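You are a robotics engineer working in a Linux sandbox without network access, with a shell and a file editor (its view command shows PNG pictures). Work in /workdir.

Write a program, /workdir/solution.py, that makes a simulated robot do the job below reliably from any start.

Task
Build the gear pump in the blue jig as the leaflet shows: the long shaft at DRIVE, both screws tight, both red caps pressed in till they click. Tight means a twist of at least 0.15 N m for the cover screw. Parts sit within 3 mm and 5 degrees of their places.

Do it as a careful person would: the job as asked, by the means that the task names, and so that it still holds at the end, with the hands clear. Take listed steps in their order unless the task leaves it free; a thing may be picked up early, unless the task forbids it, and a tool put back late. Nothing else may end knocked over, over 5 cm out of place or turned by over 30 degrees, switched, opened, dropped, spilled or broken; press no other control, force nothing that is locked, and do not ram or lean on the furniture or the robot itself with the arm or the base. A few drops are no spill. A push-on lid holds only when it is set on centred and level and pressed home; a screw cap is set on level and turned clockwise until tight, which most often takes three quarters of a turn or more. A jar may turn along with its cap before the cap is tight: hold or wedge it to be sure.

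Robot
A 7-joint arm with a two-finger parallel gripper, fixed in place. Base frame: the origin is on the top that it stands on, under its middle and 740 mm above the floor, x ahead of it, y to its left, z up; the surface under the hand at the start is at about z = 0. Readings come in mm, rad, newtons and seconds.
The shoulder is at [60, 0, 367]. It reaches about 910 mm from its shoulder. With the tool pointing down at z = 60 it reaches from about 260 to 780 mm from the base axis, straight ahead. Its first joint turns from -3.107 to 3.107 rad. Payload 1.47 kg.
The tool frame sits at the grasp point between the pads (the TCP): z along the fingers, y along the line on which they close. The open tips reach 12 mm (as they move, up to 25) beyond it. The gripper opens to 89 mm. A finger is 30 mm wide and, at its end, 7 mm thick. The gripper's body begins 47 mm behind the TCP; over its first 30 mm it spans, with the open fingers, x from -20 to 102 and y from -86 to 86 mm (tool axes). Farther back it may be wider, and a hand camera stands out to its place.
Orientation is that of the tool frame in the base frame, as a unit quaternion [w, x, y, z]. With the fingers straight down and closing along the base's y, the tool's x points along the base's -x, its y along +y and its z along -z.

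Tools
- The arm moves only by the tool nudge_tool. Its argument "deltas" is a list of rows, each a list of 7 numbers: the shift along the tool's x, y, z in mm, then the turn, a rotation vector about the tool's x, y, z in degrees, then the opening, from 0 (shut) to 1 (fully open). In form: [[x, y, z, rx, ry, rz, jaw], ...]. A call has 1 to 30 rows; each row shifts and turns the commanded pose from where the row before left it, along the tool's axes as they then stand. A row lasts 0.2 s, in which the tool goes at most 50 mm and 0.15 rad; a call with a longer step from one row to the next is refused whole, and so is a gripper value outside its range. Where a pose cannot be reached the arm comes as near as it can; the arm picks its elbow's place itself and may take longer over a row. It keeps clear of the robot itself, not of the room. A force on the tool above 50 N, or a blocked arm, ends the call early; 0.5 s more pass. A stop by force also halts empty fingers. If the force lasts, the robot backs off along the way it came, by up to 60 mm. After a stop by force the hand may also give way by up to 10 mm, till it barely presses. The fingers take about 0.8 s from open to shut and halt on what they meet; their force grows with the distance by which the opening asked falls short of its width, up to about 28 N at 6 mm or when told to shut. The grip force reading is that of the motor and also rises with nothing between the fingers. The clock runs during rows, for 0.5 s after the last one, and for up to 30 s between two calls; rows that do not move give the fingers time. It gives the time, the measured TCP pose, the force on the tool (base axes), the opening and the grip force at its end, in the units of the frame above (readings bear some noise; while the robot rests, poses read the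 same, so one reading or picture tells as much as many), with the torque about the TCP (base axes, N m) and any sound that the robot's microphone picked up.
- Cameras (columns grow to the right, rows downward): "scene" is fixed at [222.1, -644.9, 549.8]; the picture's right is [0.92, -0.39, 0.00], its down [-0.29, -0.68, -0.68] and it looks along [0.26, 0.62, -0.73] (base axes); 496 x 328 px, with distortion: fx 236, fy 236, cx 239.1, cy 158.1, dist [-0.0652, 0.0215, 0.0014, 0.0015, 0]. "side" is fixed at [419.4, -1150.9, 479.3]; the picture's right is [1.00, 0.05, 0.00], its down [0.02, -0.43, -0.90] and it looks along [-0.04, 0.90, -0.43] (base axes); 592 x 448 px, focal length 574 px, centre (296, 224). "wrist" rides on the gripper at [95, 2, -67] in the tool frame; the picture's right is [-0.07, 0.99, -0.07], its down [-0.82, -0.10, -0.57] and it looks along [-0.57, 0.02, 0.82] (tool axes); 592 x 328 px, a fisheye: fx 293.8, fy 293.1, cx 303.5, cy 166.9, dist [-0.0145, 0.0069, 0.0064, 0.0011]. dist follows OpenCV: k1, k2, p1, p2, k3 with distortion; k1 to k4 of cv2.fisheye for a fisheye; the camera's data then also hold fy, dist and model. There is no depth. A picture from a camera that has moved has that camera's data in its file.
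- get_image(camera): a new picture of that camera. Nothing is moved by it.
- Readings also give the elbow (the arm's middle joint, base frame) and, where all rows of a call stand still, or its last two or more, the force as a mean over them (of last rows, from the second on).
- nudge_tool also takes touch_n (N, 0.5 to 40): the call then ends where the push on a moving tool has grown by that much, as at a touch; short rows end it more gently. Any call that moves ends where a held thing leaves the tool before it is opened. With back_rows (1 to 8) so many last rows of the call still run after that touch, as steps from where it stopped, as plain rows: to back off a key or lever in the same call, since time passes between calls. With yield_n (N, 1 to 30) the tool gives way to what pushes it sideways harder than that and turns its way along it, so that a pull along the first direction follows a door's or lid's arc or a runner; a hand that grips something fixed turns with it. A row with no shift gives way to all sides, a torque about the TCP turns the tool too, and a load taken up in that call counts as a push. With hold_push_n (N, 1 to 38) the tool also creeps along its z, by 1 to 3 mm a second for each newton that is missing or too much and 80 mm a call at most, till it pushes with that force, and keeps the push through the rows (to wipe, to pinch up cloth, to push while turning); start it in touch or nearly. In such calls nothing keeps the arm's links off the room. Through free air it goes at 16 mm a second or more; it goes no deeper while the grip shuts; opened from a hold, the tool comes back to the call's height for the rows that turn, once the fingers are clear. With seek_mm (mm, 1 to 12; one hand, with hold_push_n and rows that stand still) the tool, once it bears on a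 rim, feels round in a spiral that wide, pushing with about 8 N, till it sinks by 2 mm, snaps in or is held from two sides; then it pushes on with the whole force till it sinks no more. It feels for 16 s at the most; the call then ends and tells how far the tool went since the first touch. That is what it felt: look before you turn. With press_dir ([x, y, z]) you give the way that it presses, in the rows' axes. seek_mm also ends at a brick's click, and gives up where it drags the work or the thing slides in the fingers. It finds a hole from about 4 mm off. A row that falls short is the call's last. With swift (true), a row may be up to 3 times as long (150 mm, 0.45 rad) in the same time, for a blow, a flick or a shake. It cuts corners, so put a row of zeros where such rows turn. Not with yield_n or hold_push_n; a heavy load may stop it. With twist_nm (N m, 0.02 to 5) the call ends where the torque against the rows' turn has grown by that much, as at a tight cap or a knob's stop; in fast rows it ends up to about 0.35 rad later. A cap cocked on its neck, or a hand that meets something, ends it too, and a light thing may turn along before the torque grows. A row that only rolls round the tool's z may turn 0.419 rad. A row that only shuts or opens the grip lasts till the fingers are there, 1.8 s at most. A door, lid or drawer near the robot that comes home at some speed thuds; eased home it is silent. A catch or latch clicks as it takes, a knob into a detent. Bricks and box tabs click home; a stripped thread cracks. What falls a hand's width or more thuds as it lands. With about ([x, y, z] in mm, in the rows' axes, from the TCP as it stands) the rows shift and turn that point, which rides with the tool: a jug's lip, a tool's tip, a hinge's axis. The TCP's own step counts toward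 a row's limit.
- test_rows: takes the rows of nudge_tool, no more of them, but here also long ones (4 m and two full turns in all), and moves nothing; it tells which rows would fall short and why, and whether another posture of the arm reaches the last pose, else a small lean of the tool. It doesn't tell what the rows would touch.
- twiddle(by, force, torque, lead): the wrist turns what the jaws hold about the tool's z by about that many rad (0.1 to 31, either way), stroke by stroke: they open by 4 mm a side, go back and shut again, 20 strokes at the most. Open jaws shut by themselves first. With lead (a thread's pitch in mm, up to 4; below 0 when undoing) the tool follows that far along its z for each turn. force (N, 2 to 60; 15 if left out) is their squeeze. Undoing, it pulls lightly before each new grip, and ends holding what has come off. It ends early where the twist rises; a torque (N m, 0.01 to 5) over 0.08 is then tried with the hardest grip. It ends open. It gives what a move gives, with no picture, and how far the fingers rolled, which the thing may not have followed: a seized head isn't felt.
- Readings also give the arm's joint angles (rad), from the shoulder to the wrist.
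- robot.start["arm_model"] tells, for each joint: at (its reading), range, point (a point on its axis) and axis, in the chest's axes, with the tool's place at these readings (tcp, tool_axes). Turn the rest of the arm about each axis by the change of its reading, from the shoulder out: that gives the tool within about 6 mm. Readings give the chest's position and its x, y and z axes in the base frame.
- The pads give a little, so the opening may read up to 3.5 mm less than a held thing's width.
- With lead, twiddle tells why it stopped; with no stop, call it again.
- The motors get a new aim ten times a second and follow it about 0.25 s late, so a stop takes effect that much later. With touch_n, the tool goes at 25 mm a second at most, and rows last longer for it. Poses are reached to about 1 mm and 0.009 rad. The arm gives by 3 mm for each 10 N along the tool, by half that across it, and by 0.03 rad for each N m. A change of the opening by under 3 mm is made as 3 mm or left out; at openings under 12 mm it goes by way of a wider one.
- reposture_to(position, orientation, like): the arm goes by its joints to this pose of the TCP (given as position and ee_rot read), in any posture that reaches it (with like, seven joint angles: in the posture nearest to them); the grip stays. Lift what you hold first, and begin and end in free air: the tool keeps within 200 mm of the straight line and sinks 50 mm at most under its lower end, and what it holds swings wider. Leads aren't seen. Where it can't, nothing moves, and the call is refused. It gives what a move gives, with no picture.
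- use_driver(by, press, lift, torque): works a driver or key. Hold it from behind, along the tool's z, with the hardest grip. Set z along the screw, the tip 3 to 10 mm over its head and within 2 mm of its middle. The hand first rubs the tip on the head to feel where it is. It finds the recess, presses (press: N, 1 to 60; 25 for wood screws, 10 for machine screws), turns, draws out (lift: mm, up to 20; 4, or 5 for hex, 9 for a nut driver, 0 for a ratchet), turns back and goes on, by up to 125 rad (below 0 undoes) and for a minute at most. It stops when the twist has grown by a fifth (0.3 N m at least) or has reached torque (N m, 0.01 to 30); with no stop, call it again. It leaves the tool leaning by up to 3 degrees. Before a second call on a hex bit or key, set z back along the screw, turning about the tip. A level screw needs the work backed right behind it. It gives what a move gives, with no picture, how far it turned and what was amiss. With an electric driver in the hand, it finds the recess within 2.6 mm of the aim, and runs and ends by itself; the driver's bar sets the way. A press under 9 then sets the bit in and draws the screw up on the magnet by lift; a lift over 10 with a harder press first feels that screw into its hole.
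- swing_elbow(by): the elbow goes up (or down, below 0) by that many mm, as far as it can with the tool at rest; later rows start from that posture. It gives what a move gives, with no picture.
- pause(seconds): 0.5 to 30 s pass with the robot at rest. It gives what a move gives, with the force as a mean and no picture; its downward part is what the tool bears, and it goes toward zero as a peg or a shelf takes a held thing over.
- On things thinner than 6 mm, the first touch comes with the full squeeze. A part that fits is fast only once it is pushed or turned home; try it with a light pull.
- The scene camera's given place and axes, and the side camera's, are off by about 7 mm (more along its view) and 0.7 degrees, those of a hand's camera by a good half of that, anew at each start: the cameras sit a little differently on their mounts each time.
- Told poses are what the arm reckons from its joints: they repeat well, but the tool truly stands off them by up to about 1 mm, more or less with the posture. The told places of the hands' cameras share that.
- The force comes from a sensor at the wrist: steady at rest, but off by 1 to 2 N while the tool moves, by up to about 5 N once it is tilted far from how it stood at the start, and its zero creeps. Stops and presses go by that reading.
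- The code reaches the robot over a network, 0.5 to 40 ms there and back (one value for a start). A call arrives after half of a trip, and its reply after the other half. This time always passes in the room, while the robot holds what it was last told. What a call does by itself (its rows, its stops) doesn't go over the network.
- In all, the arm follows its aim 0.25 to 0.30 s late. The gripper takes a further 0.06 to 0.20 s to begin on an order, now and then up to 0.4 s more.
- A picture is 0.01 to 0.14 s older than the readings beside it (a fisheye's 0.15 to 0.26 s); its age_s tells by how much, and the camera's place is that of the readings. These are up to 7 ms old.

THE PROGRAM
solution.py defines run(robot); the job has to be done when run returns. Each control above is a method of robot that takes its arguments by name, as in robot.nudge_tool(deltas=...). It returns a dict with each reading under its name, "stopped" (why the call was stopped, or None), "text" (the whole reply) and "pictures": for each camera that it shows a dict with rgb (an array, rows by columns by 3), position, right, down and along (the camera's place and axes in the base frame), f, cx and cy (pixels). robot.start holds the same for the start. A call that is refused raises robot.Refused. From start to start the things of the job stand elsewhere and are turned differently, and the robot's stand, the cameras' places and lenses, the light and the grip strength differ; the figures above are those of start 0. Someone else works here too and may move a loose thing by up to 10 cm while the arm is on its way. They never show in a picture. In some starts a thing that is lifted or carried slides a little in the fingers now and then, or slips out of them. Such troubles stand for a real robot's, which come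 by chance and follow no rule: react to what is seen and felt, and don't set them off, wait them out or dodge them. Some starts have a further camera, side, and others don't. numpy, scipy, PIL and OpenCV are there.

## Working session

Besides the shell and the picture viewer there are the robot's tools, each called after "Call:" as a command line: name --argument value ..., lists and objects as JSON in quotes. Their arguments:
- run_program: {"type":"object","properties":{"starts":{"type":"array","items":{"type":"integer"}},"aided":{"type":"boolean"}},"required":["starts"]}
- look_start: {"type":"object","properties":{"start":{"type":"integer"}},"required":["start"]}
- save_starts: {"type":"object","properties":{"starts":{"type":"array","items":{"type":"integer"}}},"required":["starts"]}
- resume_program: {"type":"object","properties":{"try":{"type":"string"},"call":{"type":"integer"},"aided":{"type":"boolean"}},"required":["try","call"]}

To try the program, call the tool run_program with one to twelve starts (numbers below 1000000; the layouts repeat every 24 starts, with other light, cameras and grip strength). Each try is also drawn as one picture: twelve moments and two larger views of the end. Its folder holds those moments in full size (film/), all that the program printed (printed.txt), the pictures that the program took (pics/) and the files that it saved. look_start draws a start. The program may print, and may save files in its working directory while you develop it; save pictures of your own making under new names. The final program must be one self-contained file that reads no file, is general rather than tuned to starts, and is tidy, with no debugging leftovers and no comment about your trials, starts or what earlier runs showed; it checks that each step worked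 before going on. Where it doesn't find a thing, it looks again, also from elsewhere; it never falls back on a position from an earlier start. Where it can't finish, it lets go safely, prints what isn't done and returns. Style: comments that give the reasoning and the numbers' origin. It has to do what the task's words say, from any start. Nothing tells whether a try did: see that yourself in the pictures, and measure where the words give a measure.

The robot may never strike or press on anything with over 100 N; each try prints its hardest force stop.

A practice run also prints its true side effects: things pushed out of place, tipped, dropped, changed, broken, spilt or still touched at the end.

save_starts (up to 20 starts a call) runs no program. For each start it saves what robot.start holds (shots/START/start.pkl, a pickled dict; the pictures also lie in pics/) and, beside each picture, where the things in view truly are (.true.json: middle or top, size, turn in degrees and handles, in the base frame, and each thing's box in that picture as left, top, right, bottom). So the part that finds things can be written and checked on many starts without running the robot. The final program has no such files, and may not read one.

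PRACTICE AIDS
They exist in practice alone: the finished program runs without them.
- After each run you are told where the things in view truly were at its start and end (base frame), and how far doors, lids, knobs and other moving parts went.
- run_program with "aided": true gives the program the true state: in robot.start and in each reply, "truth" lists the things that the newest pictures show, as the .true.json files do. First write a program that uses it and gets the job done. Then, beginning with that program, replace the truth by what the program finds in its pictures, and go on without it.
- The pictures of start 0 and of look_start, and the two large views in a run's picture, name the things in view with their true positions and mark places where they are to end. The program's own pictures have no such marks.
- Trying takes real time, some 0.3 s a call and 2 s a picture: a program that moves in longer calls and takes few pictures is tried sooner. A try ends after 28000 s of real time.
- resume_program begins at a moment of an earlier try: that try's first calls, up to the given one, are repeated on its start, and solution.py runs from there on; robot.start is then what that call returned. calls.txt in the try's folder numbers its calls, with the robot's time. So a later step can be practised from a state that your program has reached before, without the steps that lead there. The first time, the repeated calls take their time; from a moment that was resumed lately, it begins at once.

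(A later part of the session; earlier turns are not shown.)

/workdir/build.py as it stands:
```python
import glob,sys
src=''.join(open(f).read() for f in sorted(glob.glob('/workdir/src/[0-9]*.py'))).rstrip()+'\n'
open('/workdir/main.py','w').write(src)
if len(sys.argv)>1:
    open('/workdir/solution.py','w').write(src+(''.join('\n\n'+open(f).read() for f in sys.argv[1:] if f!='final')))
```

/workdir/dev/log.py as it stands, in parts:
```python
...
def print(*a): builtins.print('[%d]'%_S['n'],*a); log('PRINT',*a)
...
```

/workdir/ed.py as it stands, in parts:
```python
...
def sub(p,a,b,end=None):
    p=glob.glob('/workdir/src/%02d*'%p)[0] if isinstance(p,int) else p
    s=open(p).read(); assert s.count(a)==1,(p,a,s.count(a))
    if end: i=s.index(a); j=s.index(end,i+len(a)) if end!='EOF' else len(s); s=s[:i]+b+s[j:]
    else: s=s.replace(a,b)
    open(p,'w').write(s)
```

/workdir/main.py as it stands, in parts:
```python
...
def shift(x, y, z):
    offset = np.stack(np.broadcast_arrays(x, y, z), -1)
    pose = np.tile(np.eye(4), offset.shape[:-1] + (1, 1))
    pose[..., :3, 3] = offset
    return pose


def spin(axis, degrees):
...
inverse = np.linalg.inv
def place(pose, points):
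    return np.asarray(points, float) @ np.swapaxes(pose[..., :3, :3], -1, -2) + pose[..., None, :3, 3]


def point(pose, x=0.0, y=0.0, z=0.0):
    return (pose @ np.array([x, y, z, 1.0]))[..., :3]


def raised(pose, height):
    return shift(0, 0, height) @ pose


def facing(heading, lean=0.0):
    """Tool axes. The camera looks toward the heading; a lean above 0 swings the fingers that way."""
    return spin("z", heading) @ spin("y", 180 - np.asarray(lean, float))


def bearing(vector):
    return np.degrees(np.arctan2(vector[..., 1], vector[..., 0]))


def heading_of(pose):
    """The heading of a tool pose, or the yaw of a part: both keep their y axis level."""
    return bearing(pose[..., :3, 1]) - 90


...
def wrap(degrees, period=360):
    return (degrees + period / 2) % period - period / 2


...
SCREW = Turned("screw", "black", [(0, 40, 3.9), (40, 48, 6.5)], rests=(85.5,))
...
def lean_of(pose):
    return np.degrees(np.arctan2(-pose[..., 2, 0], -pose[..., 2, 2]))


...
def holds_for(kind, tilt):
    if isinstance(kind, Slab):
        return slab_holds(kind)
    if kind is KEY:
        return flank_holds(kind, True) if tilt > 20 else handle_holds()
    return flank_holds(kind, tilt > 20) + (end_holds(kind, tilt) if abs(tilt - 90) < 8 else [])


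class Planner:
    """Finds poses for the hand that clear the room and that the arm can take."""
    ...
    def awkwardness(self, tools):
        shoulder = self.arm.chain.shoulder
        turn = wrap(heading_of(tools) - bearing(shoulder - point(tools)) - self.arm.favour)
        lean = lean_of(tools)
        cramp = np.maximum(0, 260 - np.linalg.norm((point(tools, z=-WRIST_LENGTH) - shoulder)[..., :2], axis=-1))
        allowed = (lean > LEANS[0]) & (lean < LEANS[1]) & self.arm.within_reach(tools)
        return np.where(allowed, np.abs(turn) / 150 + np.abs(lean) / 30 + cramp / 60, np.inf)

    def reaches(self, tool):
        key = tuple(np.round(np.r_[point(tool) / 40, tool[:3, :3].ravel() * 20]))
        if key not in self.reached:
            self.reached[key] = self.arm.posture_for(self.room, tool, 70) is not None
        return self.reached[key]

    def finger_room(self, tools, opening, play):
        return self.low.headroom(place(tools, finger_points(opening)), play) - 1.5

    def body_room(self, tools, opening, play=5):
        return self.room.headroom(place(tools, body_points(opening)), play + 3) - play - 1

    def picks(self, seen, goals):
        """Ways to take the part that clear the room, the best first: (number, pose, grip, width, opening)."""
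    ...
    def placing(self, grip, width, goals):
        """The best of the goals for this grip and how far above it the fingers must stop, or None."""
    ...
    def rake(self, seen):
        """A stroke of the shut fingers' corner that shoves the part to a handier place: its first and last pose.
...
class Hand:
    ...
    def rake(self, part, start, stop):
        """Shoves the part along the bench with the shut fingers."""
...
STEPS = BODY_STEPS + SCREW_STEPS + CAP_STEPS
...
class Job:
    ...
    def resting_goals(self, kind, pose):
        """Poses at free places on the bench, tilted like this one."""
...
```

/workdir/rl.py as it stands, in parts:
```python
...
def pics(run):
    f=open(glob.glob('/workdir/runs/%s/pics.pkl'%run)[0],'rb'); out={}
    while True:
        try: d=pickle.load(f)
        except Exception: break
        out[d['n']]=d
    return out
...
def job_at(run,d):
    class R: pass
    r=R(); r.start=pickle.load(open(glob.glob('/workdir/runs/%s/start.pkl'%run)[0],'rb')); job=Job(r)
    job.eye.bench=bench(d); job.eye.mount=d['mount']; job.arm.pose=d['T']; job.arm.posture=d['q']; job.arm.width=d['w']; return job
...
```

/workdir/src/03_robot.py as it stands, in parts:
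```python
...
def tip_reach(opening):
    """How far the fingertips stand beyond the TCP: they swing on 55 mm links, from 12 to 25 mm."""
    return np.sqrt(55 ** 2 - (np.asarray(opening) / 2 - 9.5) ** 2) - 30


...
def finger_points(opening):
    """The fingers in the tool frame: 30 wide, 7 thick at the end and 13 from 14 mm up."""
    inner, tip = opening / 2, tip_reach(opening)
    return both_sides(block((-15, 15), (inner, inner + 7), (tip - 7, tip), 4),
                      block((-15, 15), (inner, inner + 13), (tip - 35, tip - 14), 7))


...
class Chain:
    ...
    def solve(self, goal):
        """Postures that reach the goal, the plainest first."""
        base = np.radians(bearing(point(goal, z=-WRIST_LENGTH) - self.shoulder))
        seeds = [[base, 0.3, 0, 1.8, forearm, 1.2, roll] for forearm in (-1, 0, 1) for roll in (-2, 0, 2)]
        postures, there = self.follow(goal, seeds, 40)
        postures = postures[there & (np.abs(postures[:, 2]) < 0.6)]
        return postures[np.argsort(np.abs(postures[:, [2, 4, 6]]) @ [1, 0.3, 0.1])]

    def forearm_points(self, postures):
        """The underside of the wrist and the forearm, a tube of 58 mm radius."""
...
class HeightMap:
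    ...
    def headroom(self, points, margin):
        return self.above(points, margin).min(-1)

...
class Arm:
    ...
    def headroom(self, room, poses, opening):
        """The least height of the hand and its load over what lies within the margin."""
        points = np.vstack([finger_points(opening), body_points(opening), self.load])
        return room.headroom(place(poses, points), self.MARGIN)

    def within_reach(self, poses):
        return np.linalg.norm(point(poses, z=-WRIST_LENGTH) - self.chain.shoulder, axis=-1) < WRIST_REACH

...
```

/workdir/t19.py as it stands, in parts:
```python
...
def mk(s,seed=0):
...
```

```bash
cd /workdir && cat t19.py; cat par; cat ed.py; cat dev/log.py; cat ev lg tv; cat rl.py
```

```text
"""planner test on benches made from the truth; args: start[:seed]"""
from rl import *
import json,os
def truth(s):
    out={}
    for f in glob.glob('/workdir/shots/%d/pics/*.true.json'%s):
        d=json.load(open(f))
        for t in (d if isinstance(d,list) else d['things']): out[t['name'],tuple(t['centre'])]=t
    return list(out.values())
def put(p,spot,tilt,floor=-np.inf):
    s=p.seen=Sighting.__new__(Sighting); s.kind=p.kind; s.spot=spot; s.tilt=tilt; s.floor=floor; s.pose=spot@p.kind.resting(tilt); p.where=s.middle
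def mk(s,seed=0):
    class R: pass
    r=R(); r.start=pickle.load(open('/workdir/shots/%d/start.pkl'%s,'rb')); job=Job(r); T=truth(s); rng=np.random.default_rng(seed*100+s)
    ds=[t for t in T if t['name']=='pump dowel' and t['tilt']<5]; yaw=ds[0]['yaw']; ds.sort(key=lambda t:np.dot(t['centre'],point(spin('z',yaw),1)))
    jig=shift(*ds[0]['centre'])@spin('z',yaw)@shift(-159,20,-15); top=raised(jig,-10)
    L=[t for t in T if t['name']=='leaflet']; L=shift(*L[0]['centre'][:2],top[2,3])@spin('z',L[0]['yaw'])@shift(0,-94.5,0) if L else top@shift(60,215,0)
    B=job.eye.bench=Bench(jig,L); put(B.key,jig@shift(310,75,-6)@spin('z',90),0,jig[2,3]+40)
    for t in T:
        K=NAMES.get(t['name']); p=next((p for p in B.parts if p.kind is K and not p.seen),None)
        if not p: continue
        c=np.array(t['centre']); tilt=min(K.rests,key=lambda x:min(abs(x-t['tilt']),abs(180-x-t['tilt']) if K.reversible else 999))
        h=[h for h in B.holes(K) if np.linalg.norm((point(h[0])-c)[:2])<4]
        if h and tilt==0 or h and K is SCREW: put(p,h[0][0],0,h[0][1]); continue
        off={SCREW:107*rng.choice([-1,1]),CAP:180}.get(K,90*rng.choice([-1,1])) if tilt%180 else 0
        put(p,shift(*c[:2],top[2,3])@spin('z',t['yaw']+off),tilt)
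    for p in B.parts[:-1]:
        if p.seen and p.seen.floor>-np.inf: continue
        base=p.seen.spot if p.seen else top@shift(150,-60,0); tilt=p.seen.tilt if p.seen else p.kind.rests[-1]
        if seed and len(p.kind.rests)>1 and rng.random()<.4 and p.kind is not BUSH: tilt=rng.choice(p.kind.rests)
        room=B.room(p); old=p.seen
        for k in range(300):
            a=(40 if seed or not old else k/5); put(p,shift(*rng.uniform(-a,a,2),0)@base@spin('z',rng.uniform(-1,1)*(180 if seed else k*2)),tilt)
            pts=place(p.seen.pose,np.vstack([p.kind.skin,(p.kind.skin+p.kind.skin[::-1])/2])); pts[:,2]=top[2,3]+1
            if room.headroom(pts,4 if seed else 0)>0 and np.linalg.norm((p.where-job.arm.chain.shoulder)[:2])<825: break
        else: p.seen=old
    return job,B
def trip(job,room,tool,w,least):
    arm=job.arm; goal=raised(tool,max(least,12-arm.headroom(room,tool,w))); q=arm.posture_for(room,goal)
    if q is None: raise NoWay('hover unreachable')
    arm.route(room,goal,q,w); arm.pose,arm.posture=goal,q
def test(arg,verbose):
    job,B=mk(*map(int,arg.split(':'))); jy=heading_of(B.jig); out=[]; t0=time.time(); JP=lambda p:point(inverse(B.jig),*p)[:2].round().astype(int)
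    for step in STEPS:
        ps=[p for p in B.parts if p.kind is step.kind and p.seen]
        if not ps: out.append(step.kind.name+' lost'); continue
        seq=''; first=None
        for k in range(7):
            part=min(ps,key=lambda p:p.seen.tilt>20); K=part.kind; T=tilt_of(part.seen.pose); room=B.room(part); first=first or '%s T%.0f%s a%.0f'%(K.name,T,JP(part.seen.middle),wrap(bearing(part.seen.pose[:3,2])-jy))
            try:
                m=job.choose_move(part,step)
                if not m:
                    a,b=Planner(job.arm,room).rake(part.seen); seq+='R'
                    rod=place(part.seen.pose,[[0,0,5],[0,0,K.length-5]] if not isinstance(K,Slab) else [[-19,0,0],[19,0,0]])*[1,1,0]; c=[15*np.sign(lean_of(a)),0,tip_reach(0)]
                    new=shoved(rod,np.linspace(point(a,*c),point(b,*c),30)[None]*[1,1,0],(27 if isinstance(K,Slab) else K.sections[:,2].mean())+7)[0,-1]
                    if verbose: print('   RAKE',K.name,'h%.0f l%.0f'%(wrap(heading_of(a)-jy),lean_of(a)),*place(inverse(B.jig),[point(a,*c),point(b,*c),*rod,*new])[:,:2].round())
                    M=shift(*new[0])@spin('z',bearing(new[1]-new[0])-bearing(rod[1]-rod[0]))@shift(*-rod[0]); put(part,M@part.seen.spot,part.seen.tilt); continue
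                a,b=m.pose@m.grip,m.goal@m.grip
                if verbose: print('   %s T%.0f seat=%s pick h%.0f l%.0f r%.2f place h%.0f l%.0f w%.0f open%.0f short%.0f'%(K.name,T,m.step and m.step.seat[:2],wrap(heading_of(a)-jy),lean_of(a),a[2,1],wrap(heading_of(b)-jy),lean_of(b),m.width,m.opening,m.short),JP(point(m.goal)) if not m.step else '')
                job.arm.load=np.zeros((0,3)); wo=job.hand.way_out(np.vstack([place(a,finger_points(m.opening)),place(m.pose,K.skin)])); trip(job,B.room(),wo@a,m.opening,25)
                job.arm.load=place(inverse(m.grip),K.skin); trip(job,room,b,m.width,m.step.mouth-m.step.seat[2]+10 if m.step else 15)
            except Setback as e: seq+='!!'+str(e)[:22]; break
            seq+='S' if m.step is step else 'P' if m.step else 'U' if tilt_of(m.goal)<40<T else 'L'
            if m.step is step: break
            tg=tilt_of(m.goal); mid=point(m.goal,z=K.length/2)
            if m.step: put(part,m.goal,0,m.goal[2,3]+7)
            elif tg<40: put(part,shift(*mid[:2],B.top[2,3])@spin('z',heading_of(m.goal)),0)
            else: put(part,shift(*mid[:2],B.top[2,3])@spin('z',bearing(m.goal[:3,2])),min(K.rests,key=lambda x:abs(x-tg)) if not(K.reversible and tg>100) else tg)
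        else: seq+='!!loop'
        if len(seq)>2: out.append(first+' '+seq)
        part.seen=None; part.seat=shift(*step.seat)@spin('z',np.random.uniform(0,36)*(K is DRIVE_GEAR))
        if step is SCREW_STEPS[-1]:
            P=Planner(job.arm,B.room(B.key)); m=P.move(B.key.seen,job.seat_goals(KEY_BACK))
            if not m: out.append('!!key'); continue
            st=[P.stroke(point(B.pump,*s.spot),m.grip,18)[1] for s in SCREW_STEPS]
            if min(st)<240: out.append('strokes %s'%st)
    print(arg,'%.0fs'%(time.time()-t0),'; '.join(out),flush=True)
if __name__=='__main__':
    for a in sys.argv[1:]:
        try: test(a,len(sys.argv)==2)
        except Exception as e:
            import traceback; print(a,traceback.format_exc()[-400:])
#!/bin/bash
# par script args... : splits the args over two processes
s=$1; shift; a=(); b=(); i=0
for x in "$@"; do if (( i++ % 2 )); then b+=($x); else a+=($x); fi; done
export OMP_NUM_THREADS=1 OPENBLAS_NUM_THREADS=1
python3 $s "${a[@]}" > v/o1.txt 2>&1 & python3 $s "${b[@]}" > v/o2.txt 2>&1; wait; cat v/o1.txt v/o2.txt
import glob
def sub(p,a,b,end=None):
    p=glob.glob('/workdir/src/%02d*'%p)[0] if isinstance(p,int) else p
    s=open(p).read(); assert s.count(a)==1,(p,a,s.count(a))
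    if end: i=s.index(a); j=s.index(end,i+len(a)) if end!='EOF' else len(s); s=s[:i]+b+s[j:]
    else: s=s.replace(a,b)
    open(p,'w').write(s)
import pickle, time, sys, traceback, builtins
np.set_printoptions(precision=1, suppress=True, linewidth=200)
_L=open('log.txt','w'); _D=[]; _S=dict(n=0,t=0,job=None,truth=None)
def log(*a): builtins.print('%4d %6.1f'%(_S['n'],_S['t']),*a,file=_L,flush=True)
def print(*a): builtins.print('[%d]'%_S['n'],*a); log('PRINT',*a)
def who():
    f=sys._getframe(2); out=[]
    while f:
        n=f.f_code.co_name
        if n not in('run','call','<lambda>','persist','build','wrapped','_run','<module>','do','<listcomp>','<genexpr>') and 'solution' in f.f_code.co_filename: out.append(n)
        f=f.f_back
    return '/'.join(out[::-1])
class Spy:
    def __init__(s,r): s.r=r; s.start=r.start; s.Refused=r.Refused
    def __getattr__(s,name):
        def call(**kw):
            _S['n']+=1; w=who()
            if _S['t']>_S.get('cap',2600): raise RuntimeError('time cap')
            try: o=getattr(s.r,name)(**kw)
            except s.r.Refused as e: log('  ',w,name,'REFUSED',str(e)[:150]); raise
            _S['t']=o.get('time') or _S['t']; job=_S['job']; B=job and job.bench
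            if name=='get_image':
                P=dict(o['pictures']['wrist']); P['png']=cv2.imencode('.png',P.pop('rgb'))[1]
                pickle.dump(dict(n=_S['n'],tag=w,P=P,T=job.arm.pose,w=job.arm.width,truth=o.get('truth'),mount=job.eye.mount,q=job.arm.posture,
                    bench=B and dict(jig=B.jig,racks=B.racks,pump=B.pump,leaflet=B.leaflet,parts=[(p.kind.name,p.seen and (p.seen.pose,p.seen.spot,p.seen.tilt,p.seen.floor),p.seat) for p in B.parts]),
                    held=job.hand.part and (job.hand.part.kind.name,tuple(job.hand.move)[:-1]+(job.hand.move.step and (STEPS+[KEY_BACK]).index(job.hand.move.step),))),open('pics.pkl','ab')); log('  ',w,'PIC')
            else:
                p=np.array(o['position']); p=point(inverse(B.jig),*p) if B else p
                log('  ',w,p,'F',np.array(o['contact_force']),'Tz %.2f w %.1f'%(o['wrist_torque'][2],o['width']),o.get('stopped') or '',*[l for l in o['text'].splitlines() if 'heard' in l])
            return o
        return call
def hook(cls,name,fn):
    old=getattr(cls,name)
    def wrapped(self,*a,**k):
        t=time.process_time(); pre=fn(self,*a,**k); next(pre); r=old(self,*a,**k)
        try: pre.send((r,time.process_time()-t))
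        except StopIteration: pass
        return r
    setattr(cls,name,wrapped)
def JP(p): return point(inverse(_S['job'].bench.jig),*p)
def h(self,robot): _S['job']=self; self.eye=type('E',(),dict(bench=None)); yield
hook(Job,'__init__',h)
def h(self,views,parts,*a):
    r,t=yield
    log('RECOGNISE %d views %.0fs'%(len(views),t),'; '.join('%s %s'%(p.kind.name,'%s T%.0f ev%.1f'%(JP(p.seen.middle),p.seen.tilt,p.seen.evidence) if p.seen else 'LOST') for p in parts))
hook(Bench,'recognise',h)
def h(self,part,step):
    m,t=yield
    if not m: log('MOVE none %.0fs'%t); return
    a,b=m.pose@m.grip,m.goal@m.grip; jy=heading_of(self.bench.jig)
    log('MOVE %s %.0fs seat=%s pick h%.0f l%.0f place h%.0f l%.0f w%.1f open%.1f short%.1f'%(part.kind.name,t,m.step and m.step.seat,wrap(heading_of(a)-jy),lean_of(a),wrap(heading_of(b)-jy),lean_of(b),m.width,m.opening,m.short),'top in tool',point(inverse(m.grip),z=part.kind.length),JP(point(m.goal)))
hook(Job,'choose_move',h)
def h(self,view):
    g=self.move.grip; yield; n=self.move.grip; k=self.part.kind
    log('GRIP',k.name,'tip moved',point(inverse(n))-point(inverse(g)),'rot',untwist(inverse(n)@g)[3:],'q %.2f'%rate([view.tinted(k.material)],InHand(k,self.arm.pose,n,10),self.arm.pose@inverse(n))[0])
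hook(Hand,'check_grip',h)
def h(self,views):
    sl=self.top_slab(); s=Sighting(views,sl.kind,self.pump@sl.seat,reaches=(6,3,1.5)); r,t=yield
    log('PUMP',r,untwist(inverse(self.jig)@s.fitted@inverse(sl.seat))[[0,1,2,5]],'slid',untwist(inverse(self.jig)@s.pose@inverse(sl.seat))[:2],'q %.2f'%s.quality)
hook(Bench,'find_pump',h)
def h(self,step): r,t=yield; log('TAMP',step.kind.name,'%.1f'%r)
hook(Job,'tamp',h)
def h(self,goal,depth,step): n=_S['n']; yield; log('LOWERED',step.kind.name,'calls',_S['n']-n,'off',untwist(inverse(goal@self.move.grip)@self.arm.pose))
hook(Hand,'lower',h)
def h(self,angle,**k): r,t=yield; log('TURN',angle,'yaw %.0f depth %.1f twist %.2f'%(self.yaw-self.first,self.depth,self.twist),'F',self.arm.force,'tip',self.tip[:2],'head',JP(self.head),r[:30])
hook(Driver,'turn',h)
_run=run
def run(robot):
    pickle.dump({k:v for k,v in robot.start.items()},open('start.pkl','wb'))
    try: _run(Spy(robot))
    except Exception: print(''.join(l for l in traceback.format_exc().splitlines(True) if '^^' not in l and '~~' not in l)[-700:])
#!/bin/bash
# events of a run: ev RUN [from to]
awk -v a=${2:-0} -v b=${3:-99999} '$1>=a&&$1<=b&&$3~/^[A-Z]/' runs/$1/log.txt | sed -E 's/  +/ /g; s/\[ /[/g; s/ \]/]/g; s/ top in tool//' | cut -c1-${W:-150}
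#!/bin/bash
awk -v a=$2 -v b=$3 '$1>=a&&$1<=b' runs/$1/log.txt | grep -v "picture \[" | sed -E 's/  +/ /g; s/\[ /[/g; s/ \]/]/g; s/\/move//; s/\/visit//;s/insert\/lower/L/' | cut -c1-${W:-150}
#!/bin/bash
W=170 ./ev $1 $2 $3 | grep -v RECOG | sed -E 's/^ //; s/^([0-9]+) [0-9.]+ /\1 /; s/TURN //; s/depth/d/; s/twist/t/; s/ F \[[^]]*\]//; s/stopped in row.*/STOP/; s/^[0-9]+ 60 yaw//; s/ head \[([^ ]+ [^ ]+) [^]]*\]/ h\1/; s/ t -?0.0[0-2]//' | tr '\n' '|' | sed -E 's/\|([0-9]+ [A-Z])/\n\1/g'; echo
from ds import *
import sys,time
KINDS={k.name:k for k in NAMES.values()}
def pics(run):
    f=open(glob.glob('/workdir/runs/%s/pics.pkl'%run)[0],'rb'); out={}
    while True:
        try: d=pickle.load(f)
        except Exception: break
        out[d['n']]=d
    return out
def bench(d):
    b=d['bench']; B=Bench(b['jig'],b['leaflet']); B.racks,B.pump=b['racks'],b['pump']
    for p,(n,s,seat) in zip(B.parts,b['parts']):
        p.seat=seat
        if s:
            p.seen=Sighting.__new__(Sighting); p.seen.kind=p.kind; p.seen.pose,p.seen.spot,p.seen.tilt,p.seen.floor=s; p.where=p.seen.middle
    return B
def view(d,B=None):
    P=dict(d['P'],rgb=cv2.imdecode(d['P']['png'],1)); v=View(P,d['mount'],(d['T'],d['w']))
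    return (B or bench(d)).prepare(v) if d['bench'] else v
def job_at(run,d):
    class R: pass
    r=R(); r.start=pickle.load(open(glob.glob('/workdir/runs/%s/start.pkl'%run)[0],'rb')); job=Job(r)
    job.eye.bench=bench(d); job.eye.mount=d['mount']; job.arm.pose=d['T']; job.arm.posture=d['q']; job.arm.width=d['w']; return job
def overlay(d,k=1):
    v=view(d); im=cv2.resize(gam(v.picture['rgb']),None,fx=k,fy=k,interpolation=cv2.INTER_CUBIC)
    if d['bench']:
        B=bench(d); L=[(p.kind,p.seen.pose if p.seen else B.pump@p.seat) for p in B.parts if p.seen or (p.seat is not None and (p is B.top_slab() or p.seat[2,3]+p.kind.length>=B.top_slab().seat[2,3]+17))]
        if d['held']: L.append((KINDS[d['held'][0]],d['T']@inverse(d['held'][1][1])))
        for kind,pose in L:
            e=kind.edges(point(inverse(pose),*v.eye)); px=v.project(place(pose,e[:,:3]))
            for p,s in zip((px+.5)*k-.5,v.shows(px)): cv2.circle(im,tuple(np.round(p*16).astype(int).tolist()),7,(0,255,255) if s else (255,0,255),-1,cv2.LINE_AA,4)
    cv2.putText(im,str(d['n']),(2,14),0,.5,(255,255,0),1); return im
if __name__=='__main__':
    D=pics(sys.argv[1]); ns=[int(n) for n in sys.argv[2:]]
    sheet([overlay(D[n],2 if len(ns)==1 else 1) for n in ns],min(2,len(ns)))
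```

```bash
cd /workdir && python3 build.py dev/log.py && time python3 t19.py 5 | tail -16; cat > t20.py <<'EOF'
from t19 import *
job,B=mk(int(sys.argv[1])); jy=heading_of(B.jig)
for step in STEPS[:-2]:
    p=next(p for p in B.parts if p.kind is step.kind and p.seat is None); p.seen=None; p.seat=shift(*step.seat)
arm=job.arm; ch=arm.chain
print('shoulder',point(inverse(B.jig),*ch.shoulder))
room=B.room(); P=Planner(arm,room)
for nm,tgt in (('port+',point(B.pump,0,17.4,60)),('port-',point(B.pump,0,-17.4,60))):
  for lean in (-50,-60,-70,-80,-90):
    out=[]
    for h in range(0,360,30):
        T=shift(*tgt)@facing(jy+h,lean)@shift(0,0,-18)
        if not arm.within_reach(T): out.append('%d:far'%h); continue
        q=ch.solve(T)
        if not len(q): out.append('%d:ik'%h); continue
        q=q[:3]; fr=room.headroom(ch.forearm_points(q),0); mg=np.minimum(q-ch.low,ch.high-q)
        out.append('%d:f%.0f/j%d %.2f/b%.0f%s'%(h,fr[0],mg[0].argmin()+1,mg[0].min(),P.body_room(T,23,1.6),'*' if P.reaches(T) else ''))
    print(nm,lean,*out)
EOF
python3 t20.py 5
```

```text
   screw T86 seat=(-33, 16) pick h174 l-58 r0.00 place h-80 l28 w13 open20 short4 
   cap T90 seat=None pick h104 l-1 r0.00 place h149 l-1 w16 open19 short-0 [  -9 -125]
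   cap T90 seat=None pick h149 l-1 r0.00 place h-166 l-1 w16 open26 short-0 [-10 128]
   cap T90 seat=None pick h-166 l-1 r0.00 place h149 l-1 w16 open26 short-0 [  -9 -125]
   cap T90 seat=None pick h149 l-1 r0.00 place h-166 l-1 w16 open26 short-0 [-10 128]
   cap T90 seat=None pick h-166 l-1 r0.00 place h149 l-1 w16 open26 short-0 [  -9 -125]
   cap T90 seat=None pick h149 l-1 r0.00 place h-166 l-1 w16 open26 short-0 [-10 128]
   cap T90 seat=None pick h-166 l-1 r0.00 place h149 l-1 w16 open26 short-0 [  -9 -125]
   cap T90 seat=None pick h156 l8 r0.00 place h-39 l8 w16 open23 short-0 [  -8 -124]
   cap T90 seat=None pick h141 l-1 r0.00 place h-159 l-1 w16 open26 short-0 [ -9 126]
   cap T90 seat=None pick h-159 l-1 r0.00 place h156 l-1 w16 open26 short-0 [  -9 -126]
   cap T90 seat=None pick h156 l-1 r0.00 place h-159 l-1 w16 open26 short-0 [ -9 126]
   cap T90 seat=None pick h-159 l-1 r0.00 place h156 l-1 w16 open26 short-0 [  -9 -126]
   cap T90 seat=None pick h156 l-1 r0.00 place h-159 l-1 w16 open26 short-0 [ -9 126]
   cap T90 seat=None pick h-159 l-1 r0.00 place h156 l-1 w16 open26 short-0 [  -9 -126]
5 58s cap T90[148  98] a-76 LLLLLLL!!loop; cap T90[159  25] a156 LLLLLLL!!loop
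shoulder [-354.03   33.49  362.1 ]
port+ -50 0:ik 30:f177/j7 0.11/b12 60:f179/j7 0.22/b21* 90:f179/j7 0.22/b39* 120:f180/j7 0.11/b21 150:f126/j4 0.33/b4* 180:ik 210:f36/j4 0.38/b-1* 240:f179/j7 0.14/b12 270:f179/j7 0.23/b-1* 300:f179/j7 0.21/b4* 330:f171/j7 0.08/b4
port+ -60 0:ik 30:f149/j7 0.10/b5 60:f152/j7 0.19/b16 90:f132/j7 0.16/b-2 120:ik 150:f29/j6 0.19/b-3 180:ik 210:ik 240:ik 270:f152/j7 0.18/b-3 300:f152/j7 0.19/b-3 330:f148/j7 0.08/b-3
port+ -70 0:ik 30:f118/j7 0.11/b-1 60:f84/j7 0.18/b-27 90:f50/j7 0.12/b-88 120:ik 150:f-331/j6 0.09/b-9 180:f27/j7 0.08/b-305 210:f121/j7 0.11/b-9 240:ik 270:f121/j7 0.14/b-9 300:f120/j7 0.18/b-9 330:f116/j7 0.09/b-9
port+ -80 0:ik 30:f86/j7 0.13/b-7 60:f8/j7 0.18/b-91 90:f-36/j7 0.09/b-152 120:ik 150:f-375/j6 0.08/b-15 180:f-251/j4 0.29/b-355 210:f85/j7 0.21/b-15 240:ik 270:f86/j7 0.11/b-15 300:f86/j7 0.18/b-14 330:f68/j7 0.11/b-14
port+ -90 0:ik 30:f49/j7 0.18/b-13 60:f-70/j7 0.19/b-142 90:f-113/j7 0.08/b-194 120:ik 150:f-421/j6 0.08/b-21* 180:f-303/j4 0.44/b-405 210:f47/j7 0.28/b-21 240:ik 270:f49/j7 0.10/b-21 300:f48/j7 0.20/b-21* 330:f31/j7 0.17/b-21
port- -50 0:ik 30:f176/j7 0.14/b4 60:f179/j7 0.23/b12* 90:f179/j7 0.22/b-1* 120:f180/j7 0.08/b4 150:f36/j4 0.31/b-1 180:f-252/j6 0.10/b4 210:ik 240:f179/j7 0.17/b21 270:f179/j7 0.24/b39* 300:f179/j7 0.19/b21 330:ik
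port- -60 0:ik 30:f136/j7 0.13/b-3 60:f152/j7 0.20/b5* 90:f152/j7 0.15/b-3 120:ik 150:f-287/j6 0.14/b-3 180:ik 210:ik 240:f153/j7 0.08/b16 270:f152/j7 0.19/b67 300:f152/j7 0.18/b16 330:ik
port- -70 0:ik 30:f118/j7 0.14/b-9 60:f120/j7 0.18/b-1 90:f118/j7 0.10/b-20 120:ik 150:f-362/j6 0.08/b-9 180:f27/j7 0.13/b-298 210:ik 240:ik 270:f121/j7 0.16/b51 300:f120/j7 0.18/b10 330:f103/j7 0.08/b-9
port- -80 0:ik 30:f83/j7 0.16/b-15 60:f75/j7 0.18/b-23 90:ik 120:ik 150:f-404/j6 0.08/b-14 180:f-10/j4 0.33/b-351 210:f86/j7 0.15/b-7 240:ik 270:f86/j7 0.14/b31 300:f86/j7 0.19/b5 330:f68/j7 0.08/b-15
port- -90 0:ik 30:f45/j7 0.21/b-64* 60:f-3/j7 0.19/b-75 90:ik 120:ik 150:f-450/j6 0.08/b-21* 180:f-50/j4 0.46/b-405 210:f48/j7 0.21/b-13 240:ik 270:f49/j7 0.13/b12 300:f48/j7 0.21/b-13* 330:f44/j7 0.20/b-21
real	0m58.845s
user	0m57.871s
sys	0m0.982s
```

```bash
cd /workdir && python3 - <<'EOF'
from ed import sub
sub(3,'''        For a plan, the hand must also be able to rise by the lift, with 0.2 rad to spare in each joint.
''','''        For a plan, the hand must also be able to rise by the lift, with 0.2 rad to spare in each joint.
        The last joint is let off: a level hand with its camera on top always brings it near its end.
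''')
sub(3,'''                if not lift or (there.all() and np.minimum(both - self.chain.low, self.chain.high - both).min() > 0.2):
''','''                spare = np.minimum(both - self.chain.low, self.chain.high - both)
                if not lift or (there.all() and (spare > 6 * [0.2] + [0.1]).all()):
''')
EOF
python3 build.py dev/log.py && time ./par t19.py 0 1 2 27 4 5 6 7 8 9 10 11 12 13 14 15 16 17 18 19 20 22 23
```

```text
0 7s 
2 23s drive gear T115[ 211 -221] a-82 LLLLLLL!!loop
4 18s 
6 8s screw T86[ 321 -112] a-83 !!no clear way was found
8 22s cap T90[115  51] a-26 LPS
10 9s 
12 15s screw T86[355  28] a9 !!the fingers can neithe
14 63s screw T86[394  11] a154 RR!!the fingers can neithe
16 9s 
18 16s cover T0[ -21 -112] a48 !!hover unreachable
20 16s 
23 8s 
1 10s 
27 43s screw T86[301 131] a0 RLS; cap T90[185 178] a-87 LLLLLLL!!loop; cap T90[262  30] a147 LLLLLLL!!loop
5 24s 
7 43s idler gear T0[ 311 -121] a-2 RRS; screw T86[308  25] a29 !!the fingers can neithe
9 8s idler gear T54[ 317 -118] a45 LUS
11 35s 
13 8s 
15 23s 
17 41s screw T86[228 -77] a165 !!the fingers can neithe
19 30s screw T86[205 -69] a37 RLS
22 8s cap T90[119   0] a-40 LPS
real	4m34.211s
user	7m55.632s
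sys	0m9.223s
```

```bash
cd /workdir && ls runs | tail -15; ls shots; ls shots/7/pics; W=200 ./ev 030*_7 0 9999 2>/dev/null | tail -22
```

```text
027_start0
028_start0
029_start0
030_start0
030_start1
030_start10
030_start11
030_start12
030_start13
030_start2
030_start4
030_start5
030_start6
030_start7
030_start8
0
1
10
1000
1001
11
12
13
14
15
16
17
18
19
2
20
22
23
24
25
26
27
28
29
30
31
4
48
5
51
6
7
8
9
000_scene.json
000_scene.png
000_scene.true.json
000_side.json
000_side.png
000_side.true.json
000_wrist.json
000_wrist.png
000_wrist.true.json
```

```bash
cd /workdir && W=200 ./ev 030_start7 0 9999 | tail -22; grep -n "PIC" runs/030_start7/log.txt | tail -4
```

```text
 605 799.8 RECOGNISE 2 views 2s screw [307.6 22. -4.2] T85 ev6.5; hex key [311.4 72.7 52.] T-0 ev8.1
 605 799.8 MOVE none 0s
 605 799.8 PRINT screw: the fingers can neither take the part nor shove it
 613 815.1 RECOGNISE 2 views 2s screw [307.6 22. -4.2] T85 ev6.5; hex key [311.1 73.1 52.] T-0 ev8.2
 613 815.1 MOVE none 0s
 613 815.1 PRINT screw: the fingers can neither take the part nor shove it
 621 830.5 RECOGNISE 2 views 2s screw [307.8 22.1 -4.2] T85 ev6.6; hex key [311.2 73.2 52.] T-0 ev8.1
 621 830.5 MOVE none 0s
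 621 830.5 PRINT screw: the fingers can neither take the part nor shove it
 631 848.5 RECOGNISE 2 views 2s screw [307.8 22. -4.2] T86 ev6.3; hex key [311.4 72.9 52.] T0 ev8.4
 631 848.5 MOVE none 0s
 631 848.5 PRINT screw: the fingers can neither take the part nor shove it
 639 863.7 RECOGNISE 2 views 2s screw [307.6 22.1 -4.2] T86 ev6.2; hex key [311.1 73.1 52.] T-0 ev8.0
 639 863.7 MOVE none 0s
 639 863.7 PRINT screw: the fingers can neither take the part nor shove it
 649 881.8 RECOGNISE 2 views 2s screw [307.6 22. -4.2] T86 ev6.5; hex key [311.5 72.8 52.] T0 ev8.3
 649 881.8 MOVE none 0s
 649 881.8 PRINT screw: the fingers can neither take the part nor shove it
 657 896.9 RECOGNISE 2 views 2s screw [307.9 22.3 -4.2] T86 ev6.4; hex key [311.1 73.3 52.] T-0 ev8.2
 657 896.9 MOVE none 0s
 657 896.9 PRINT screw: the fingers can neither take the part nor shove it
 657 896.9 PRINT Stopped: screw: no success in 8 attempts. Not done: screw, screw, cap, cap.
745: 644  877.1    fit/find/close_views/visit/picture PIC
750: 649  881.8    fit/find/close_views/visit/picture PIC
757: 653  893.7    fit/find/close_views/visit/picture PIC
761: 657  896.9    fit/find/close_views/visit/picture PIC
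```

```bash
cd /workdir && python3 rl.py 030_start7 653 657
```

```text
(no output)
```

View /workdir/v/a.png

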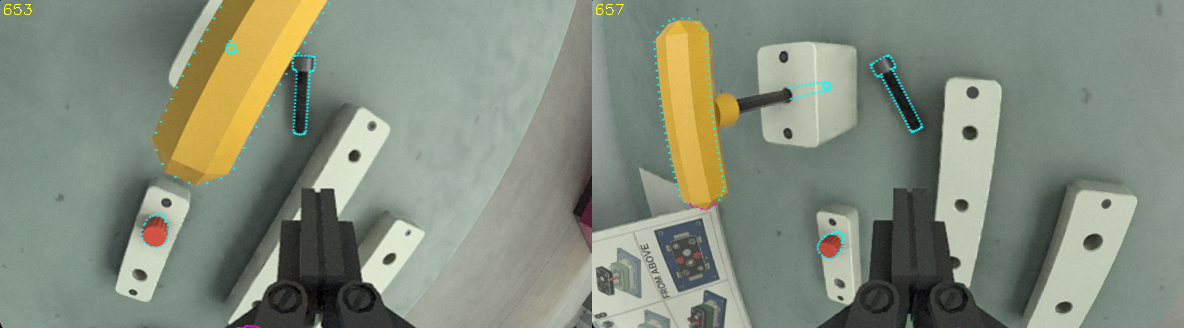

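```bash
cd /workdir && cat > t21.py <<'EOF'
from rl import *
D=pics('030_start7'); job=job_at('030_start7',D[657]); B=job.bench; jy=heading_of(B.jig)
part=[p for p in B.parts if p.kind is SCREW and p.seen][0]
print('shoulder',point(inverse(B.jig),*job.arm.chain.shoulder),'a',wrap(bearing(part.seen.pose[:3,2])-jy))
P=Planner(job.arm,B.room(part)); goals=job.resting_goals(SCREW,part.seen.pose)
print(len(goals.poses))
n=0
for number,pose,grip,w,o in P.picks(part.seen,goals):
    n+=1; a=pose@grip
    if n<8: print(number,w,o,wrap(heading_of(a)-jy),lean_of(a),P.reaches(a),P.placing(grip,w,goals) is not None)
print(n)
pose=part.seen.pose
for hold in holds_for(SCREW,85.5):
  for roll in bearing(-pose[2,:3])+np.array([0,11,-11,180,191,169]):
    tools=pose@spin('z',roll)@hold.grips; ok=np.isfinite(P.awkwardness(tools)); f=P.finger_room(tools,max(12.5,hold.width+3.2),1.6)>=0; b=P.body_room(tools,max(12.5,hold.width+3.2),1.6)>=0
    print(hold.width,round(roll),len(tools),ok.sum(),(ok&f).sum(),(ok&b).sum(),(ok&f&b).sum(), np.unique(lean_of(tools[ok&f]).round()))
t=time.time()
try: print(P.rake(part.seen))
except Exception as e: print(e)
print(time.time()-t)
EOF
python3 t21.py
```

```text
shoulder [-491.63   28.38  358.13] a 29.1669349055652
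72
0
7.8 0 8514 501 0 66 0 []
7.8 11 8514 178 0 0 0 []
7.8 -11 8514 727 0 60 0 []
7.8 180 8514 2173 0 118 0 []
7.8 191 8514 1850 0 0 0 []
7.8 169 8514 2399 0 15 0 []
13.0 0 4251 90 0 0 0 []
13.0 11 4251 0 0 0 0 []
13.0 -11 4251 196 0 0 0 []
13.0 180 4251 537 0 0 0 []
13.0 191 4251 374 0 0 0 []
13.0 169 4251 643 0 0 0 []
48.0 0 5600 0 0 0 0 []
48.0 11 5600 0 0 0 0 []
48.0 -11 5600 0 0 0 0 []
48.0 180 5600 0 0 0 0 []
48.0 191 5600 0 0 0 0 []
48.0 169 5600 0 0 0 0 []
the fingers can neither take the part nor shove it
2.3193604946136475
```

```bash
cd /workdir && cat > t21.py <<'EOF'
from rl import *
D=pics('030_start7'); job=job_at('030_start7',D[657]); B=job.bench; jy=heading_of(B.jig)
part=[p for p in B.parts if p.kind is SCREW and p.seen][0]
P=self=Planner(job.arm,B.room(part))
z=part.seen.spot[2,3]+1.2
for turn in (0,18,27,36,45,54):
  for lean in (-30,-40,-47,-55,-62):
    out=[]
    for tip in (0,18,-18,30,-30):
        hand=(spin("z", jy+180 + turn) @ spin("x", tip) @ facing(0, lean) @ shift(-15 * np.sign(lean), 0, -tip_reach(0)))
        hand = raised(hand, -place(hand, finger_points(0))[:, 2].min())
        pts=place(B.jig,[[x,y,0] for x,y in ((345,30),(330,28),(315,25),(290,25),(270,25))]); pts[:,2]=z
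        T=shift(*pts.T)@hand
        out.append(''.join('.' if r and f>0 and b>0 else 'r' if not r else 'f' if f<=0 else 'b' if b2>0 else 'B' for r,f,b,b2 in zip(job.arm.within_reach(T),P.finger_room(T,0,2.5),P.body_room(T,0),P.body_room(T,0,1.6)))+('*' if P.reaches(T[0]) else ' '))
    print(turn,lean,*out)
EOF
python3 t21.py
```

```text
0 -30 rBBBB  rrffB  rrbbb  rrfff  rrrBB 
0 -40 BBBB.* ffffB* BBbbb* fffff  BBBBB 
0 -47 BBBB.* ffffB* BBbbb* fffff* BBBBB*
0 -55 BBB.b* fffBB* BBBBB* ffffB* BBBBB*
0 -62 BBBBB  fffBB* BBBBB  ffffB* BBBBB*
18 -30 rrBBb  fffff  rrrbb  fffff  rrrrr 
18 -40 BBB..  ffffB* rrBBB  ffffB* rrrBf 
18 -47 BBBbb* ffBBB* bBBBB  ffffB* rrfff 
18 -55 BBBBB* ffBBB* BBBBB* ffffB* BBBfB 
18 -62 BBBBB* ffBBB  BBBBB* ffffB  BBfff*
27 -30 rrBBB  ffffB  rrrrb  ffffB* rrrrr 
27 -40 BBB..  ffffb* rrrBB  ffffB* rrrrf 
27 -47 BBBbb* ffBB.* rrBBB  ffffB* rrrff 
27 -55 BBBBB* ffBbb* rBBBB  ffffB* rrfff 
27 -62 BBBBB* fBBBB* BBBBB  fffBB  rffff 
36 -30 rrrBB  ffffB  rrrrr  fffff* rrrrr 
36 -40 rrB..  ffff.* rrrrB  ffffb* rrrrr 
36 -47 rbbbb  ffB..* rrrff  ffffb* rrrrr 
36 -55 bBBBB  fBbbb* rrrff  ffffB* rrrrf 
36 -62 BBBBB  BBBBB* rrfff  ffBBB* rrrff 
45 -30 rrrBB  ffffB  rrrrr  fffff* rrrrr 
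45 -40 rrr..  ffff.* rrrrr  ffff.* rrrrr 
45 -47 rrbbb  ffB..* rrrrr  ffff.* rrrrr 
45 -55 rrBBB  Bfbbb* rrrrf  ffffB* rrrrr 
45 -62 rrfff  BBBBB* rrrrf  ffBBB* rrrrr 
54 -30 rrrrB  rfffB  rrrrr  ffff.* rrrrr 
54 -40 rrrr.  ffff.  rrrrr  ffff.* rrrrr 
54 -47 rrrbb  ffb..  rrrrr  ffffb* rrrrr 
54 -55 rrrff  rfbbb  rrrrr  ffBBB* rrrrr 
54 -62 rrrff  rBBBB  rrrrr  ffBBB  rrrrr 
```

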